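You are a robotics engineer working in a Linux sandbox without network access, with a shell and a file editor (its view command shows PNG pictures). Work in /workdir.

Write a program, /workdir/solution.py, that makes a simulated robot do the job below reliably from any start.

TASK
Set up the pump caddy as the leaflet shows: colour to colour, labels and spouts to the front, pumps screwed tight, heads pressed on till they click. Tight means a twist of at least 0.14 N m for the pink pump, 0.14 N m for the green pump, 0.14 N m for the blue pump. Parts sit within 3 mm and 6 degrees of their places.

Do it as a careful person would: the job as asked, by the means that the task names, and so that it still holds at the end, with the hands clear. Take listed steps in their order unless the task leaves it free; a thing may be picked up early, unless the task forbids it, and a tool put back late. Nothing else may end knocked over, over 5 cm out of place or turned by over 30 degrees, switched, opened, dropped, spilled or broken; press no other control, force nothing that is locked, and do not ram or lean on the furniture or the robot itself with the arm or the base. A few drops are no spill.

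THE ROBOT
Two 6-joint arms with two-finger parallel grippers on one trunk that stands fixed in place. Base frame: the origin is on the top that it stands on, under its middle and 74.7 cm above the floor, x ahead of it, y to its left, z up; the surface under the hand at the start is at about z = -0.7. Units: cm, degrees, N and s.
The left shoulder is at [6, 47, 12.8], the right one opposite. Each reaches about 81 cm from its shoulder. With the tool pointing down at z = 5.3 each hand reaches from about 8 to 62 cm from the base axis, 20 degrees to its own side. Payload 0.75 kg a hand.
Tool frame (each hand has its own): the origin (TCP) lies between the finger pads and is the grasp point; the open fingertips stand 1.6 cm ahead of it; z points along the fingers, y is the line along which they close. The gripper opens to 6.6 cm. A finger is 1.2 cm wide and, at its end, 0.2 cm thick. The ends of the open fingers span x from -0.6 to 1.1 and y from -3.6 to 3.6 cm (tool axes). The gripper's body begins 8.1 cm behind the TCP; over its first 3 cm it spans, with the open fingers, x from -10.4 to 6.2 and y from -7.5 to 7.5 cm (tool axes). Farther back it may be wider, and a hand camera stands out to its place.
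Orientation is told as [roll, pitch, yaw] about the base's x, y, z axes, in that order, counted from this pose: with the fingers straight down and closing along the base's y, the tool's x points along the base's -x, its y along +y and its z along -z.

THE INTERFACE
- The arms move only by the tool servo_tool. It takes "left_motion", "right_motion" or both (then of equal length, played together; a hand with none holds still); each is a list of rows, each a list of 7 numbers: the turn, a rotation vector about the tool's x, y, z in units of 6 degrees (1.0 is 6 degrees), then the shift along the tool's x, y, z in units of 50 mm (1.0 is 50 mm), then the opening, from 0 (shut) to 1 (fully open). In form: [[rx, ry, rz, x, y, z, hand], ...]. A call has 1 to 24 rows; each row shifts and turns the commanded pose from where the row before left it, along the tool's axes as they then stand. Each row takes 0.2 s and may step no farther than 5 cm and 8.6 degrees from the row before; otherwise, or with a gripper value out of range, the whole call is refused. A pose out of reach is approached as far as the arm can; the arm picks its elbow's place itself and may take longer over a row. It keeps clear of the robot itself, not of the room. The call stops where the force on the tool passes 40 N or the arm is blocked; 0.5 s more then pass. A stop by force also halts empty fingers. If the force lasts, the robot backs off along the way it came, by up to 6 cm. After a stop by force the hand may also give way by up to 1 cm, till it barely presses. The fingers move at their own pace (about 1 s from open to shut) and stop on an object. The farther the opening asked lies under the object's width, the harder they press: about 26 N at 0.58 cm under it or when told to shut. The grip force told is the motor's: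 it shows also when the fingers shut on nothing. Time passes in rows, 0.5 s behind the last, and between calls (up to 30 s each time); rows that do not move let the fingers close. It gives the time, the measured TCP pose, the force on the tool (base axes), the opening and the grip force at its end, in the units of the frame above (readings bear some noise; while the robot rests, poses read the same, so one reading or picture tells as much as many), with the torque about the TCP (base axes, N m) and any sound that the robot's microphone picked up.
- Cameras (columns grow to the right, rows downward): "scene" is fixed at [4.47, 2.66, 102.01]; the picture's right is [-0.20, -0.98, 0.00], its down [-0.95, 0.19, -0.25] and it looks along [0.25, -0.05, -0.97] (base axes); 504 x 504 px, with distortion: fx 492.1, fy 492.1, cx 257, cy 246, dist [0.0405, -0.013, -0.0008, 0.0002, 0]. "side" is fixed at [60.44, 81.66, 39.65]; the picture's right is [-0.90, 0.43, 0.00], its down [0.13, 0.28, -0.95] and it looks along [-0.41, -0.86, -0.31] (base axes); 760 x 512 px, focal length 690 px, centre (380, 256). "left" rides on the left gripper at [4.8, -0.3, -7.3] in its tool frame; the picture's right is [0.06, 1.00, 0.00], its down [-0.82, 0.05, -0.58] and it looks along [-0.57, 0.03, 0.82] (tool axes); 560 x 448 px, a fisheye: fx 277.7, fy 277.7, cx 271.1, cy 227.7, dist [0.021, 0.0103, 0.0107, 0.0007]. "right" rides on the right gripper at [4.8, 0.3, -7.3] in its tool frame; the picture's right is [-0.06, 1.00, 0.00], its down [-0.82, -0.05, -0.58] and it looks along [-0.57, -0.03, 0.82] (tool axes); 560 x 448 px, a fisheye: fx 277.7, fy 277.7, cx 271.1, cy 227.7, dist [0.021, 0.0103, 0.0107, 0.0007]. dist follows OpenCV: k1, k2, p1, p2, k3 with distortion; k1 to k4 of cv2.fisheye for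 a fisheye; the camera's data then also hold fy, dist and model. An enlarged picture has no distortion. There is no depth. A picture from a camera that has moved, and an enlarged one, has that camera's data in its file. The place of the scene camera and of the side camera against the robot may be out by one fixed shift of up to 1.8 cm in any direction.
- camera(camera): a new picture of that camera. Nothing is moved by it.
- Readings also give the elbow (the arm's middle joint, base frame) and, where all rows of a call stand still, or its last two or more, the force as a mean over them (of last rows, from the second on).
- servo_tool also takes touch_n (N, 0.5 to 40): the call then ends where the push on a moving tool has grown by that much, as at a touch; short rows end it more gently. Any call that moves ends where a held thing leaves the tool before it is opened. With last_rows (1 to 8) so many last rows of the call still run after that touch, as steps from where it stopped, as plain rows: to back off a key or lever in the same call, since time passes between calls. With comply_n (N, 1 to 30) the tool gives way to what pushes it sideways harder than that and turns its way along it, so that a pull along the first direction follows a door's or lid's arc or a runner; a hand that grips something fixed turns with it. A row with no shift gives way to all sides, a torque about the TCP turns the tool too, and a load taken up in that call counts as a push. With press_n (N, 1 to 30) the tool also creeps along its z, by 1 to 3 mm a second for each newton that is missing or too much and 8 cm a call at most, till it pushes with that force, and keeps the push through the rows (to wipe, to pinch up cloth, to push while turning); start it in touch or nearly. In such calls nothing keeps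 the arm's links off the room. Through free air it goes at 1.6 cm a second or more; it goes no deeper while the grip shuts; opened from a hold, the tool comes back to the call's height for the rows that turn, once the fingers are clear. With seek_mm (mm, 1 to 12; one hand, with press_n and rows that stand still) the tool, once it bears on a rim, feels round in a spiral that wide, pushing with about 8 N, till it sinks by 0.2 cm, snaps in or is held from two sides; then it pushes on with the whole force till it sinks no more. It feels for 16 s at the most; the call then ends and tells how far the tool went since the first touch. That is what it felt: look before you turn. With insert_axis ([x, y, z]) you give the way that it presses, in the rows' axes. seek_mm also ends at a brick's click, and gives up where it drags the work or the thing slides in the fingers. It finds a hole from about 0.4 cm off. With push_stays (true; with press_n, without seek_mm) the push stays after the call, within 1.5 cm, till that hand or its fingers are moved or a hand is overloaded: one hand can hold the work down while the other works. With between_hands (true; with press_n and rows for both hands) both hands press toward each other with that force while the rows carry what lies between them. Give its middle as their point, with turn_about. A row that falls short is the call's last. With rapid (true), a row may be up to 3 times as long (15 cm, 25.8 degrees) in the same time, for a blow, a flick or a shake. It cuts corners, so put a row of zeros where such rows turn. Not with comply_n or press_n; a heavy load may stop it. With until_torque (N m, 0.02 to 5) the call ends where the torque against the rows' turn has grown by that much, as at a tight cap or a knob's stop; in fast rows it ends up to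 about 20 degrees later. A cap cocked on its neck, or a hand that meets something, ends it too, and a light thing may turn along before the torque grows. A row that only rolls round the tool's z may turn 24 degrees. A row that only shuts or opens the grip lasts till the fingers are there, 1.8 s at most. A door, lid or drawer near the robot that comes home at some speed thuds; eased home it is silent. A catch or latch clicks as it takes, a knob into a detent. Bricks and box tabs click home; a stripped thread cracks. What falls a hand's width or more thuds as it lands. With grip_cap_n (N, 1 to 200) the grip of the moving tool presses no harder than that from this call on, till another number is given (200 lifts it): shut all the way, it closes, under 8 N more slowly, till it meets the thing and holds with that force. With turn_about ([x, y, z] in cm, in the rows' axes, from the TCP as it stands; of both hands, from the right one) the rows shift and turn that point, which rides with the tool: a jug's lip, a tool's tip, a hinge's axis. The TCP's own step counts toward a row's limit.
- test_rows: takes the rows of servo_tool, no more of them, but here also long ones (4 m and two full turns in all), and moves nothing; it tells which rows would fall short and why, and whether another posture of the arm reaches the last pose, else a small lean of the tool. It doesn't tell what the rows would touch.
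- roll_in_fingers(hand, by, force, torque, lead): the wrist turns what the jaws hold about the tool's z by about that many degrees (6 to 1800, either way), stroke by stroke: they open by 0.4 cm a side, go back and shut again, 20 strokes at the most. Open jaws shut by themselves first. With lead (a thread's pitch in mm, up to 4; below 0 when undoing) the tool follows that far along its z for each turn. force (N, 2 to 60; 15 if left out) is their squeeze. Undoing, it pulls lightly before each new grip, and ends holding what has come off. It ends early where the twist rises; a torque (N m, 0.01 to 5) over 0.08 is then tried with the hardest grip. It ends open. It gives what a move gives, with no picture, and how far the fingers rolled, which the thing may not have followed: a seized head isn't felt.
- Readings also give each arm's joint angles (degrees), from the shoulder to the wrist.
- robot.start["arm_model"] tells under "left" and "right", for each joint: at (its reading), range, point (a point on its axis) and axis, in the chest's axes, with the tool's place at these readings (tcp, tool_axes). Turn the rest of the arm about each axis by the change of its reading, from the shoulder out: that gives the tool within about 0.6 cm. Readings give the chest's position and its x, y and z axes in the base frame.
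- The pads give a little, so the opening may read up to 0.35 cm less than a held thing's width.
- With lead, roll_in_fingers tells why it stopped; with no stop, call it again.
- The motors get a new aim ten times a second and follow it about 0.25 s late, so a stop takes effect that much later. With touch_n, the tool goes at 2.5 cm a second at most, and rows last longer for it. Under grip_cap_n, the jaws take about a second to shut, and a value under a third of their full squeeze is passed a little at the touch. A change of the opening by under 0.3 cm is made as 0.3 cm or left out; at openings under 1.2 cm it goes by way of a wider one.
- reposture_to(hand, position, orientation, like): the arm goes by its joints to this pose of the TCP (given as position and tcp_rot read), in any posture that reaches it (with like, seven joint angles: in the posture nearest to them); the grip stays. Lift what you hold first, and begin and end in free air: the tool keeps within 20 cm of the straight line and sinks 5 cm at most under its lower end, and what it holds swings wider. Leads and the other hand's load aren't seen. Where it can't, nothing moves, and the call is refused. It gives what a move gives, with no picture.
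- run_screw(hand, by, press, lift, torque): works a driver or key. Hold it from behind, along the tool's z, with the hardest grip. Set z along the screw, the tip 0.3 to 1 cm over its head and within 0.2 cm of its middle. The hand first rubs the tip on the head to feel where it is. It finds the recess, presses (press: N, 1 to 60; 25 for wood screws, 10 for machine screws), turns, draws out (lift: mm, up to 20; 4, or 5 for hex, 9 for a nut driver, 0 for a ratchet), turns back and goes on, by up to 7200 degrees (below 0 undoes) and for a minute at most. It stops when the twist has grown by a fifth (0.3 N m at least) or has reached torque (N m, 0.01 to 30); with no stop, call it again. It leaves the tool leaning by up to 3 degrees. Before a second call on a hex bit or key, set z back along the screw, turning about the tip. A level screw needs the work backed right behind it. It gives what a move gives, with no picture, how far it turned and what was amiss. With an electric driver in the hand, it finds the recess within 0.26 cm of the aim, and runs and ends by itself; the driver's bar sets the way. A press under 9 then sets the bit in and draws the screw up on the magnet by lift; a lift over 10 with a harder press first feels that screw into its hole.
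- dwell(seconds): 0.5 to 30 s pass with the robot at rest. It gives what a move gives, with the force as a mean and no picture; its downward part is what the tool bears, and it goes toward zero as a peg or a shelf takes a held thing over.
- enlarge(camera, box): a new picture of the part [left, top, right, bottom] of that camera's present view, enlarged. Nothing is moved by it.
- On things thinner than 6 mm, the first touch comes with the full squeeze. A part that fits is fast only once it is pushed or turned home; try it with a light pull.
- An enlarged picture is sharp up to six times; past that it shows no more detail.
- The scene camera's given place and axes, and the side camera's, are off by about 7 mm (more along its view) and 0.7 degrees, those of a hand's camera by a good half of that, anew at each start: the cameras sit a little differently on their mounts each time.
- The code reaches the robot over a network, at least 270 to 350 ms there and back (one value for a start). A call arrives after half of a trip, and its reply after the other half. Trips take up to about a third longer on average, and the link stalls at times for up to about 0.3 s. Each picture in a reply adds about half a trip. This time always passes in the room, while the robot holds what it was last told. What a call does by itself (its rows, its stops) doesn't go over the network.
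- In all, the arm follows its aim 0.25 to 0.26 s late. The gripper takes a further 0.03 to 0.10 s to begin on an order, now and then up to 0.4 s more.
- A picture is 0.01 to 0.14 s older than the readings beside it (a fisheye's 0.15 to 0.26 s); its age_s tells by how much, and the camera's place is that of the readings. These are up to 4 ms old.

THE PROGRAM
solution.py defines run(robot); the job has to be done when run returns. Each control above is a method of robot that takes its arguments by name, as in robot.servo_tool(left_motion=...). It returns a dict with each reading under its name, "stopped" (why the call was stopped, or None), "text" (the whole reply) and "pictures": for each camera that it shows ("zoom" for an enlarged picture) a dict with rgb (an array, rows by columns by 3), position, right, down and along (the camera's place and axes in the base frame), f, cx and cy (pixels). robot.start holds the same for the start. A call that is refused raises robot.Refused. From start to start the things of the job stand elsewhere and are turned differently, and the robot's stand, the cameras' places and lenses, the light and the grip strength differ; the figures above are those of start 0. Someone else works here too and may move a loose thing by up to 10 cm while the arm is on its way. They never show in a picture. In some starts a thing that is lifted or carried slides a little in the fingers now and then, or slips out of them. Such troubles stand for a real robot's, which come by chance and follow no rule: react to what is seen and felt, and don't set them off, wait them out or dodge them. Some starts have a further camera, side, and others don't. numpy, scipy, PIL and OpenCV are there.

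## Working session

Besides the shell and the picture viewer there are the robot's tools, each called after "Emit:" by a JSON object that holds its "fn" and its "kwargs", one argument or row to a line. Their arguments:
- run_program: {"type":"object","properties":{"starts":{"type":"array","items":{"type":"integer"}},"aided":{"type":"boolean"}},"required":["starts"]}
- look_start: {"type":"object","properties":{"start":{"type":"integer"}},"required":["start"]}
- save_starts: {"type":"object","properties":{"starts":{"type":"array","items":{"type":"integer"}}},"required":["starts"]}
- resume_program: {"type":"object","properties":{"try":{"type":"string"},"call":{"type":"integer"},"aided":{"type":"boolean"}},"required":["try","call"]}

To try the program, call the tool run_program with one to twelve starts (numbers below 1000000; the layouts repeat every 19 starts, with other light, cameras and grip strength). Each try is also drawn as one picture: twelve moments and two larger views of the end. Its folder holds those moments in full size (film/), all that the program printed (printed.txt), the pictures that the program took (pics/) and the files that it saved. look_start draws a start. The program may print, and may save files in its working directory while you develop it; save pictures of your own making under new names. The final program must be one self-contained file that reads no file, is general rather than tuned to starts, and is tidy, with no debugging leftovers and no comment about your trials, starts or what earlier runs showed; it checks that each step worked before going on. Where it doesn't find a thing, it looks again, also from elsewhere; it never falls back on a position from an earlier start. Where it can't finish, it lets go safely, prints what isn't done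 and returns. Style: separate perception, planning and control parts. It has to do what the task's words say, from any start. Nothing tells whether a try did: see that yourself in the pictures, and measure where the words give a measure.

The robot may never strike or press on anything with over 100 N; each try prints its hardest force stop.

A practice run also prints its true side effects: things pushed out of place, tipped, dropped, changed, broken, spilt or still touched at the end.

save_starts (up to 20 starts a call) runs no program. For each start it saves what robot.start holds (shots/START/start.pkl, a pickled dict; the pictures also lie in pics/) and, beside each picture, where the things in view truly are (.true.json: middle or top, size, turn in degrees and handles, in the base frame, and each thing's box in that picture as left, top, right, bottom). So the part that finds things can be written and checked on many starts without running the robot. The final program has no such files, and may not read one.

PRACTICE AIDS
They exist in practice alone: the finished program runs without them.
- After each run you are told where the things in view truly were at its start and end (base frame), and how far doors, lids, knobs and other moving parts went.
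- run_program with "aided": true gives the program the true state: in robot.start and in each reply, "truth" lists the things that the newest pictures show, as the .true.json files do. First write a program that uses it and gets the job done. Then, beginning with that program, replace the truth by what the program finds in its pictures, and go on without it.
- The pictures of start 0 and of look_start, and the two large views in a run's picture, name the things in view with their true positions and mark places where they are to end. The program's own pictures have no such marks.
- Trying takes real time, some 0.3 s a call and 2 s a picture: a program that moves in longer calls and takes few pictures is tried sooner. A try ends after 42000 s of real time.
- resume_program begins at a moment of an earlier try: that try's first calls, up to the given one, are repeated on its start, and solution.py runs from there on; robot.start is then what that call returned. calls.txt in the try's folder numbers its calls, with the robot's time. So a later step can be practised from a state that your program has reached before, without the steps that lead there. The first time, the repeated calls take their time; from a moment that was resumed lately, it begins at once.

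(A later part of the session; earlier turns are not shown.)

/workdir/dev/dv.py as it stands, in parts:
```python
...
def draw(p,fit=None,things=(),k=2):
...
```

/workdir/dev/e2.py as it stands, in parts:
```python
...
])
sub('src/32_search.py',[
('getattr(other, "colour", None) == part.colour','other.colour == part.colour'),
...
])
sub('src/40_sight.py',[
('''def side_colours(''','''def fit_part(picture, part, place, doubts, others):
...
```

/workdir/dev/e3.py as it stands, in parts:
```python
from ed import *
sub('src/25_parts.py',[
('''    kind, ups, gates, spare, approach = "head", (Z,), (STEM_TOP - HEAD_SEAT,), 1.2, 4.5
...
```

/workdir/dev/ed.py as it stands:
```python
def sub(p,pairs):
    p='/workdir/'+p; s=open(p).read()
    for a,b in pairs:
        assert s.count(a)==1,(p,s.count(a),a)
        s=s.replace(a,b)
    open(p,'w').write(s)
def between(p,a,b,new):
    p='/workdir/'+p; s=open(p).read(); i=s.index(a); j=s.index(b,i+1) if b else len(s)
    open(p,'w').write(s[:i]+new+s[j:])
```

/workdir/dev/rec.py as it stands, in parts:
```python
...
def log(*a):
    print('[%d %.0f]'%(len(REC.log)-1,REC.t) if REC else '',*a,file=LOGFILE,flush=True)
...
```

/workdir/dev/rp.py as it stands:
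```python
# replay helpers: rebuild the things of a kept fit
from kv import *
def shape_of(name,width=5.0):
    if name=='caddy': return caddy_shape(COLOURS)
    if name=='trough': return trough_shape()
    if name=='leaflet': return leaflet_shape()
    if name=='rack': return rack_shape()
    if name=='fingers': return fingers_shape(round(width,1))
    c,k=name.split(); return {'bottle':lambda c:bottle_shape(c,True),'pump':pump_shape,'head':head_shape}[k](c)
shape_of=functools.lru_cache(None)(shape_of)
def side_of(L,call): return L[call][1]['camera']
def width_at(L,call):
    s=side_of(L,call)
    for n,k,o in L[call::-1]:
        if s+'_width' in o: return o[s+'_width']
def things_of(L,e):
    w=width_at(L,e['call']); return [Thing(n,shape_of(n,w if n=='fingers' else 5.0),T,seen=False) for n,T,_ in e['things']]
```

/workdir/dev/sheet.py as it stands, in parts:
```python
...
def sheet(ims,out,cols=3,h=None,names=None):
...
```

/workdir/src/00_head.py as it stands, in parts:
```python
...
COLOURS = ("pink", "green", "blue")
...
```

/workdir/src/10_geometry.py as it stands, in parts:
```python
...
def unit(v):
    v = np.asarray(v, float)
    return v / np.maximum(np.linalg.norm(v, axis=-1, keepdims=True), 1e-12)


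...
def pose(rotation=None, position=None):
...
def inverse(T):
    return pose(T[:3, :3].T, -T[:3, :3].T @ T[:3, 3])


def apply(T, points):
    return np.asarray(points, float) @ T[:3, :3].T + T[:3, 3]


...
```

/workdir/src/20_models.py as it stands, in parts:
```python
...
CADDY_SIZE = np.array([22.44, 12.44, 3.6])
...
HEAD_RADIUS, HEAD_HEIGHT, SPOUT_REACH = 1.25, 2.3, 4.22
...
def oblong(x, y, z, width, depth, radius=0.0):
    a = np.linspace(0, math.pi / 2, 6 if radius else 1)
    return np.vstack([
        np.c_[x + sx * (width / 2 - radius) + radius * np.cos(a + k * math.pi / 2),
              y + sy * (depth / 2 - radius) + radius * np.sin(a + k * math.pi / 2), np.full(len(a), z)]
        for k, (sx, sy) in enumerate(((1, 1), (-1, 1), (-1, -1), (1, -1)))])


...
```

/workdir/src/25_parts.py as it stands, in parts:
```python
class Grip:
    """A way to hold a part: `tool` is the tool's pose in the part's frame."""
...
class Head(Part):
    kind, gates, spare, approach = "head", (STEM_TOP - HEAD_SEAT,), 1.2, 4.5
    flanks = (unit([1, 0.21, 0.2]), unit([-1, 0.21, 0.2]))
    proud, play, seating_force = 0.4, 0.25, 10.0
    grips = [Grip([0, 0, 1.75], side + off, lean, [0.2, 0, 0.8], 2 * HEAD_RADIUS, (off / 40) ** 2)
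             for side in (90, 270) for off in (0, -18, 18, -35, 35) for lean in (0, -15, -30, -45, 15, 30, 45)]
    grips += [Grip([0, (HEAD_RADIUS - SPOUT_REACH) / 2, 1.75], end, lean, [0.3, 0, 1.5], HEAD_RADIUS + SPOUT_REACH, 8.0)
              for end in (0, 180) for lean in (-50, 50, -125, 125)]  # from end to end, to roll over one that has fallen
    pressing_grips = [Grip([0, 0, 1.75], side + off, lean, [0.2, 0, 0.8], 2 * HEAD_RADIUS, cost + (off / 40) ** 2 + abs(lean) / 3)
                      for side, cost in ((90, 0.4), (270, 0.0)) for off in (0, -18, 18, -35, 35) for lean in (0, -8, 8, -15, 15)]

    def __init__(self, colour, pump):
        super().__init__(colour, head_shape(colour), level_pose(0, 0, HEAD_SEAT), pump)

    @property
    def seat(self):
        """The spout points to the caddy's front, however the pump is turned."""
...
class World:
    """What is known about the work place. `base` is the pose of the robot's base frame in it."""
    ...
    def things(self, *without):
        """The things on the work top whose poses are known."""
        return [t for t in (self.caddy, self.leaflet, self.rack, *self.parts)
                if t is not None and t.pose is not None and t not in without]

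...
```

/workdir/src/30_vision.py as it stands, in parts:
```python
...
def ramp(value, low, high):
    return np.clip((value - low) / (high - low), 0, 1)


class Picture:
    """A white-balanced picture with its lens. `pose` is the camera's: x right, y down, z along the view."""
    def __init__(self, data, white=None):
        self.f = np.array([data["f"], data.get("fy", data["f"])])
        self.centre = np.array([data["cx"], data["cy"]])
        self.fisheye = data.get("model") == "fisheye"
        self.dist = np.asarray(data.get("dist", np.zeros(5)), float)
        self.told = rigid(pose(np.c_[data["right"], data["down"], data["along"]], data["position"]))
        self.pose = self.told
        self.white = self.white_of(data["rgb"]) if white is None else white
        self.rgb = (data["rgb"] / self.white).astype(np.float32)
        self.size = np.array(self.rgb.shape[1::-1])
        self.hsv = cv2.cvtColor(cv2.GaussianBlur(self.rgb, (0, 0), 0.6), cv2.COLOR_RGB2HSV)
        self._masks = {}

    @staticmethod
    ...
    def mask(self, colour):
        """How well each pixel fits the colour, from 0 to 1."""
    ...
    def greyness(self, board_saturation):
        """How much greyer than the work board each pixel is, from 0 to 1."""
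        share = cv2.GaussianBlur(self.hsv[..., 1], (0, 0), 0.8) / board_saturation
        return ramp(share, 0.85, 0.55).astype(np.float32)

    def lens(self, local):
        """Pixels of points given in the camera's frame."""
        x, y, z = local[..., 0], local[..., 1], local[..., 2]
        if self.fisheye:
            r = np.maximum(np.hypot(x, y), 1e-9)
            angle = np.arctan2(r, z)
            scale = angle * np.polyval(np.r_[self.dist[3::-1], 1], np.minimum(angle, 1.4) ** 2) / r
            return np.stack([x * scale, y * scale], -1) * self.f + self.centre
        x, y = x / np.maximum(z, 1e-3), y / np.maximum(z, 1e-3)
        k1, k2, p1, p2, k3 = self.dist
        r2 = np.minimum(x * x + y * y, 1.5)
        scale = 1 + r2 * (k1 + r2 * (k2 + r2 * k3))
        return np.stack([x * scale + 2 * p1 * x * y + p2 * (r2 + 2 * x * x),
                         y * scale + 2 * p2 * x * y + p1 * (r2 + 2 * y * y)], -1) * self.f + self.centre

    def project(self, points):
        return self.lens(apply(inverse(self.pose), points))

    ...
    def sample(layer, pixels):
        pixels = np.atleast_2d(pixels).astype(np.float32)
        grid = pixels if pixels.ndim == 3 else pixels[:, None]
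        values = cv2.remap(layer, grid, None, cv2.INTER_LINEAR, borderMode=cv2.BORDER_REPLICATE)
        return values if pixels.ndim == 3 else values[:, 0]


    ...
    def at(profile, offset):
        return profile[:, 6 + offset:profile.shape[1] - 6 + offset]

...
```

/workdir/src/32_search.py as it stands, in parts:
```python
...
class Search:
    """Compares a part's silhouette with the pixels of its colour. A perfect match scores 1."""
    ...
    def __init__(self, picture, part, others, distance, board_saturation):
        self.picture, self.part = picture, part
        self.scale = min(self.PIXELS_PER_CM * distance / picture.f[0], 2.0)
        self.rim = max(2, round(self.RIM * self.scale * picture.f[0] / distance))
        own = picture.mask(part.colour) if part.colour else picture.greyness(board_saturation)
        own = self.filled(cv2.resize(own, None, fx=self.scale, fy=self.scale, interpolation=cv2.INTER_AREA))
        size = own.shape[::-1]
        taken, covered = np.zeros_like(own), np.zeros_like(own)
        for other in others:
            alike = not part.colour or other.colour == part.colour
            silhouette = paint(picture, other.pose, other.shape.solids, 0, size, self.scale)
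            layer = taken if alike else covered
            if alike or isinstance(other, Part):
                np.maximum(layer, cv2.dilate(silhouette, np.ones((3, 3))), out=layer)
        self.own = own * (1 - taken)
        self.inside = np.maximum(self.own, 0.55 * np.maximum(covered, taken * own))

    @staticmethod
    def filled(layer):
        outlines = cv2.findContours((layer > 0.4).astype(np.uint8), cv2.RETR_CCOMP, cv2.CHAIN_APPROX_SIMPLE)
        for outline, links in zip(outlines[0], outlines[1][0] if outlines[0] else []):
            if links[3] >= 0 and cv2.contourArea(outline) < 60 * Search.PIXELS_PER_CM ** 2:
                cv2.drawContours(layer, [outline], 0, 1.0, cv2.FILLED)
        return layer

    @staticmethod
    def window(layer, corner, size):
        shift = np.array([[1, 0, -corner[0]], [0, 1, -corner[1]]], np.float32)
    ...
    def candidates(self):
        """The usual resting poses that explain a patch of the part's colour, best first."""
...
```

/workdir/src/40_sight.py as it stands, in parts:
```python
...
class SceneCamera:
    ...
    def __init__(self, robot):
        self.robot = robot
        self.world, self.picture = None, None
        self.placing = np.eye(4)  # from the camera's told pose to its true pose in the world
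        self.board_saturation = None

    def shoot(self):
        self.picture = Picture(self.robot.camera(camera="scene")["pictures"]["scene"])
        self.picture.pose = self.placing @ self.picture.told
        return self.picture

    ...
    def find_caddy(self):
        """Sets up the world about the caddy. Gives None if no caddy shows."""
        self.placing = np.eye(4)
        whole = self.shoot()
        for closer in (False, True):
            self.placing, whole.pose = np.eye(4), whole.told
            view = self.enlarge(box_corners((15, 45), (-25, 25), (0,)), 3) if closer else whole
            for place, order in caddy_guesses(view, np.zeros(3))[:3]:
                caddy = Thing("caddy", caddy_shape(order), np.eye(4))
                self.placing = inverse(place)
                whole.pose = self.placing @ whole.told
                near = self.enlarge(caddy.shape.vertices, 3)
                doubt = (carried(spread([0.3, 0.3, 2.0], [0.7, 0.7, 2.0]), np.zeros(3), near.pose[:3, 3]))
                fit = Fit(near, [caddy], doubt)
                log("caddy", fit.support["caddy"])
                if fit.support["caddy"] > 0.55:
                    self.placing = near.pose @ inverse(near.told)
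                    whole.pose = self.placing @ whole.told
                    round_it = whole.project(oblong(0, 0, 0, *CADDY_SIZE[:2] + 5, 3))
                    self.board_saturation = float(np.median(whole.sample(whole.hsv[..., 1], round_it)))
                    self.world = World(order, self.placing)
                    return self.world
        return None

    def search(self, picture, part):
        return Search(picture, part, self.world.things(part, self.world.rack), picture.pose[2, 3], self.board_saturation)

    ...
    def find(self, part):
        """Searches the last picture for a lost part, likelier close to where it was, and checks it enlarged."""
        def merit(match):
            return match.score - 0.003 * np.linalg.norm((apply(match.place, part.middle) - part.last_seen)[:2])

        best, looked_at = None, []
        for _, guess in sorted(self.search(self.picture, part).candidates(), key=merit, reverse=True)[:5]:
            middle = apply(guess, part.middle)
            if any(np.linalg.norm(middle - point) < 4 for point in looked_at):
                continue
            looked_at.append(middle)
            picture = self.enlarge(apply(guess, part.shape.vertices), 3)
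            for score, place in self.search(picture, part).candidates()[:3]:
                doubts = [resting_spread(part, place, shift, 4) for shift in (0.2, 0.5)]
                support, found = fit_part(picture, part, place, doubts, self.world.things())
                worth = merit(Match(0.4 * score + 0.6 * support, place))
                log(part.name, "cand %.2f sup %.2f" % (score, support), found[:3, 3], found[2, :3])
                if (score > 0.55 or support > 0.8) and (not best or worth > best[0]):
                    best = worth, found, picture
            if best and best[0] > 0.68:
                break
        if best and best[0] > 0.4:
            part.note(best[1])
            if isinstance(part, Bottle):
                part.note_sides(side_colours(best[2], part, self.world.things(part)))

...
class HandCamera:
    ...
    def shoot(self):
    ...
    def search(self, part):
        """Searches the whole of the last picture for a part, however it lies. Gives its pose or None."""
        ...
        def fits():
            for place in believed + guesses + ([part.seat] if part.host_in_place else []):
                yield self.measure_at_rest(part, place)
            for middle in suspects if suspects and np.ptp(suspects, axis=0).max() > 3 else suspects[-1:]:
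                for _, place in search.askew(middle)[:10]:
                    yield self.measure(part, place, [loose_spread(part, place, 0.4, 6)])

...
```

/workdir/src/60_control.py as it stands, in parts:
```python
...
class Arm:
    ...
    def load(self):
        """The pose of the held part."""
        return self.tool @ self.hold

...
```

```bash
cd /workdir && for s in 97 103 106 113; do echo == $s; grep -E "DROP|examine|LEG" runs/021_start$s/log.txt | grep -A4 "DROP.*\(pump\|head\)" | sed -e 's/array//g; s/  */ /g' | cut -c1-120 | head -24; done
```

```text
== 97
[445 932] DROP pink pump [15.04 -0.23 24.05]
[455 948] examine pink pump (([ 13.87, 1.76, 2.17]), ([-0.01, 0.93, 0.36]))
[457 953] examine pink pump (([ 13.72, 1.60, 2.62]), ([ 0.07, -0.93, 0.36]))
[459 958] examine pink pump (([ 13.86, 1.78, 2.69]), ([ 0.07, -0.93, 0.37]))
[461 962] LEG pink pump right lean -60 at [ 0.00 0.00 0.85] cost 3.57 True [-7.17 2.76 10.05]
--
[654 1322] DROP blue pump [ 24.21 4.35 20.76]
[664 1337] examine blue pump (([ 25.57, 4.08, 8.36]), ([ 0.00, -0.00, 1.00]))
[666 1340] LEG blue pump right lean -15 at [ 0.00 0.00 0.85] cost 0.54 True [ 7.21 2.76 10.05]
[756 1499] LEG pink head right lean -15 at [ 0.00 0.00 1.75] cost 2.34 True [-7.20 2.68 12.37]
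[806 1583] LEG green head right lean 0 at [ 0.00 0.00 1.75] cost 0.86 True [-0.02 2.68 12.36]
== 103
[590 1124] DROP green head [ 9.21 1.28 16.66]
[602 1142] examine green head (([ 12.03, 2.11, 1.21]), ([ 0.19, -0.05, -0.98]))
[604 1148] examine green head (([ 12.32, 2.22, 2.21]), ([ 0.09, 0.09, -0.99]))
[606 1154] examine green head (([ 12.31, 2.19, 2.20]), ([ 0.09, 0.08, -0.99]))
[615 1204] examine green head (([ 11.99, 2.40, 1.29]), ([ 0.19, 0.13, -0.97]))
== 106
[413 773] DROP green pump [ 18.62 11.25 21.44]
[427 793] examine green pump (([ 14.81, 9.34, 1.00]), ([-0.01, -0.99, -0.12]))
[429 798] examine green pump (([ 14.53, 9.12, 1.13]), ([-0.01, -0.99, -0.12]))
[438 831] examine green pump (([ 14.84, 9.30, 1.22]), ([-0.01, -0.99, -0.15]))
[449 868] examine green pump (([ 14.84, 9.27, 1.26]), ([-0.01, -0.99, -0.16]))
== 113
[349 706] DROP pink pump [-7.18 2.87 21.23]
[363 728] examine pink pump (([-18.79, 5.11, 1.52]), ([-0.00, 0.99, 0.16]))
[365 731] examine pink pump (([-18.97, 5.19, 1.54]), ([ 0.00, 0.99, 0.13]))
[367 735] LEG pink pump left lean 85 at [ 0.00 0.00 0.85] cost 7.21 False [-20.56 0.23 1.56]
[392 798] LEG pink pump left lean 45 at [ 0.00 0.00 0.85] cost 3.12 True [-7.20 2.77 10.05]
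--
[506 1020] DROP green pump [ 15.83 10.76 21.58]
[516 1036] examine green pump (([ 13.41, 8.13, 0.29]), ([-0.12, -0.99, 0.05]))
[518 1041] examine green pump (([ 13.53, 7.84, 1.58]), ([-0.00, 0.99, 0.16]))
[520 1046] examine green pump (([ 13.83, 7.71, 1.94]), ([ 0.01, 1.00, -0.00]))
[524 1054] examine green pump (([ 13.71, 7.85, 1.55]), ([-0.01, 1.00, 0.00]))
--
[560 1173] DROP blue pump [ 24.28 4.31 21.03]
[570 1188] examine blue pump (([ 25.33, 4.15, 8.40]), ([ 0.00, -0.00, 1.00]))
[572 1192] LEG blue pump right lean -15 at [ 0.00 0.00 0.85] cost 0.54 True [ 7.19 2.77 10.05]
[668 1381] examine green pump (([ 13.90, 7.53, 1.57]), ([-0.00, 1.00, 0.03]))
[670 1384] examine green pump (([ 13.89, 7.55, 1.51]), ([-0.00, 1.00, 0.03]))
--
[810 1664] DROP pink head [-6.17 2.45 14.79]
[821 1684] examine pink head (([-6.26, -2.44, 2.30]), ([ 0.38, -0.92, -0.09]))
[823 1699] examine pink head None
[825 1707] examine pink head None
[833 1748] examine pink head (([-2.53, 2.72, 4.99]), ([-0.40, -0.82, 0.41]))
```

```bash
cd /workdir/dev && cat > e4.py <<'E'
from ed import *
sub('src/25_parts.py',[
('''    flanks = (unit([1, 0.21, 0.2]), unit([-1, 0.21, 0.2]))
''',''),
('''    grips += [Grip([0, (HEAD_RADIUS - SPOUT_REACH) / 2, 1.75], end, lean, [0.3, 0, 1.5], HEAD_RADIUS + SPOUT_REACH, 8.0)
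              for end in (0, 180) for lean in (-50, 50, -125, 125)]  # from end to end, to roll over one that has fallen
''',''),
])
sub('src/30_vision.py',[
('''        self._masks = {}
''','''        self.change = np.zeros_like(self.rgb[..., 0])
        self._masks = {}
'''),
('''    def lens(self, local):''','''    def compare(self, earlier):
        """Notes in `change` how unlike an earlier picture from the same place each pixel is, from 0 to 1."""
        now, then = (np.log(cv2.GaussianBlur(picture.rgb, (0, 0), 0.8) + 0.15) for picture in (self, earlier))
        self.change = ramp(abs(now - then - np.median(now - then, axis=(0, 1))).max(-1), 0.07, 0.17).astype(np.float32)

    def lens(self, local):'''),
])
between('src/32_search.py','''        own = picture.mask(part.colour) if''','''        size = own.shape''','''        own = self.scaled(picture.mask(part.colour) if part.colour else picture.greyness(board_saturation))
''')
sub('src/32_search.py',[
('''        self.own = own * (1 - taken)
''','''        self.own = own * (1 - taken)
        if not part.colour:  # on the caddy or in a glare, bare metal shows only as a change
            self.own = np.maximum(self.own, self.scaled(picture.change))
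'''),
('''    @staticmethod
    def filled(layer):
''','''    def scaled(self, layer):
        """The layer at the search's scale, with the holes in its patches filled."""
        layer = cv2.resize(layer, None, fx=self.scale, fy=self.scale, interpolation=cv2.INTER_AREA)
'''),
])
sub('src/40_sight.py',[
('''        self.world, self.picture = None, None
''','''        self.world, self.picture, self.first_picture = None, None, None
'''),
('''        self.shoot()
        world = self.world
''','''        world, picture = self.world, self.shoot()
        self.first_picture = self.first_picture or picture
        picture.compare(self.first_picture)
'''),
('''        for _, guess in sorted(self.search(self.picture, part).candidates(), key=merit, reverse=True)[:5]:
            middle = apply(guess, part.middle)
''','''        for guess in sorted(self.search(self.picture, part).candidates(), key=merit, reverse=True)[:5]:
            middle = apply(guess.place, part.middle)
'''),
('''apply(guess, part.shape.vertices), 3)
            for score, place in self.search(picture, part).candidates()[:3]:''','''apply(guess.place, part.shape.vertices), 3)
            for score, place in self.search(picture, part).candidates()[:3] + [guess]:'''),
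('''([part.seat] if part.host_in_place else [])''','''([part.seat] if part.colour and part.host_in_place else [])'''),
])
E
python3 e4.py; cat > t30.py <<'E'
from rp import *
ims=[];lab=[]
for run,call in (('021_start95',60),('021_start96',71),('021_start97',60),('021_start108',61),('021_start112',85)):
    L,K=load(run); S=[i for i in range(len(L)) if L[i][0]=='camera' and L[i][1]['camera']=='scene']
    e=next(e for e in K if L[e['call']][0]=='enlarge'); placing=e['pose']@inverse(e['told'])
    first=Picture(L[S[1]][2]['pictures']['scene']); c=next(i for i in S if i>call); p=Picture(L[c][2]['pictures']['scene']); p.pose=placing@p.told; p.compare(first)
    W=World(COLOURS,placing); e=[e for e in K if e['call']<call][-1]; P={n:T for n,T,_ in e['things']}
    for q in W.parts: q.pose=P.get(q.name)
    sat=float(np.median(first.sample(first.hsv[...,1],p.project(oblong(0,0,0,*CADDY_SIZE[:2]+5,3)))))
    s=Search(p,W.trough,W.things(W.trough),p.pose[2,3],sat); C=s.candidates()
    print(run,[('%.2f'%m.score,m.place[:3,3].round(1).tolist()) for m in C[:4]])
    near=[m for m in C if np.linalg.norm(m.place[:2,3])<20]
    ims+=[draw(p,None,[W.trough.at(m.place) for m in near],3)[420:960,510:1050],cv2.cvtColor((p.change*255).astype(np.uint8),cv2.COLOR_GRAY2BGR)[140:320,170:350]]; lab+=[run[-3:],'']
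sheet(ims,'/workdir/v/a.png',4,360,lab)
E
python3 t30.py
```

```text
021_start95 [('0.86', [37.8, -15.8, -0.9]), ('0.81', [-1.5, 9.4, 0.0]), ('0.51', [41.1, -20.9, -0.9])]
021_start96 [('0.83', [50.5, -28.5, -0.9]), ('0.79', [-2.1, -26.9, -0.9]), ('0.74', [-9.2, 15.2, 0.0]), ('0.73', [-44.0, 17.9, 0.0])]
021_start97 [('0.80', [-0.4, -3.5, 3.6]), ('0.74', [41.0, -30.7, -0.9]), ('0.74', [0.3, 13.3, 0.0]), ('0.72', [-43.8, -22.5, -0.9])]
021_start108 [('0.81', [2.6, 14.3, 0.0]), ('0.77', [47.9, -4.5, -0.9]), ('0.47', [-5.4, -23.3, -0.9])]
021_start112 [('0.80', [0.9, -13.7, -0.9]), ('0.78', [-38.1, -0.3, 0.0]), ('0.77', [1.6, 16.9, 0.0]), ('0.44', [-0.8, -25.6, -0.9])]
```

```bash
cd /workdir && wc -l src/* dev/*.py && ls runs | tail -30
```

```text
    33 src/00_head.py
   173 src/10_geometry.py
   221 src/20_models.py
   275 src/25_parts.py
   282 src/30_vision.py
   147 src/32_search.py
    84 src/35_calib.py
   284 src/40_sight.py
   291 src/50_planning.py
   244 src/60_control.py
   466 src/70_task.py
    14 dev/an1.py
    21 dev/an2.py
     3 dev/build.py
    25 dev/cam0.py
    12 dev/cl.py
    19 dev/col.py
    16 dev/drift.py
    24 dev/drop.py
    26 dev/dv.py
    52 dev/e1.py
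   309 dev/e2.py
    10 dev/e3.py
    55 dev/e4.py
     9 dev/ed.py
    45 dev/exp_calib.py
    18 dev/exp_job.py
    12 dev/exp_park.py
    21 dev/exp_settle.py
    20 dev/exp_shapes.py
    30 dev/exp_sync.py
    37 dev/fr.py
    17 dev/jl.py
    28 dev/kin0.py
    25 dev/kv.py
    32 dev/lib0.py
    33 dev/plan_test.py
    42 dev/rec.py
    10 dev/rl.py
    31 dev/route_test.py
    17 dev/rp.py
    48 dev/shapefit.py
    13 dev/sheet.py
    16 dev/t1.py
    26 dev/t10.py
    14 dev/t11.py
     6 dev/t12.py
     6 dev/t13.py
    35 dev/t14.py
     8 dev/t15.py
    35 dev/t16.py
     7 dev/t17.py
    20 dev/t18.py
    10 dev/t19.py
    17 dev/t2.py
    10 dev/t20.py
    12 dev/t21.py
     6 dev/t22.py
     5 dev/t23.py
    20 dev/t24.py
    11 dev/t25.py
    12 dev/t26.py
    25 dev/t27.py
    13 dev/t28.py
    10 dev/t29.py
    19 dev/t3.py
    14 dev/t30.py
    22 dev/t4.py
    11 dev/t5.py
    19 dev/t6.py
    14 dev/t7.py
     6 dev/t8.py
    10 dev/t9.py
  4013 total
015_start2
015_start4
016_start0
016_start13
016_start17
016_start2
016_start4
017_start39
017_start41
017_start42
017_start43
017_start44
017_start45
017_start47
017_start48
017_start50
017_start52
017_start53
017_start54
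018_start48
019_start48
020_start48
021_start103
021_start106
021_start108
021_start112
021_start113
021_start95
021_start96
021_start97
```

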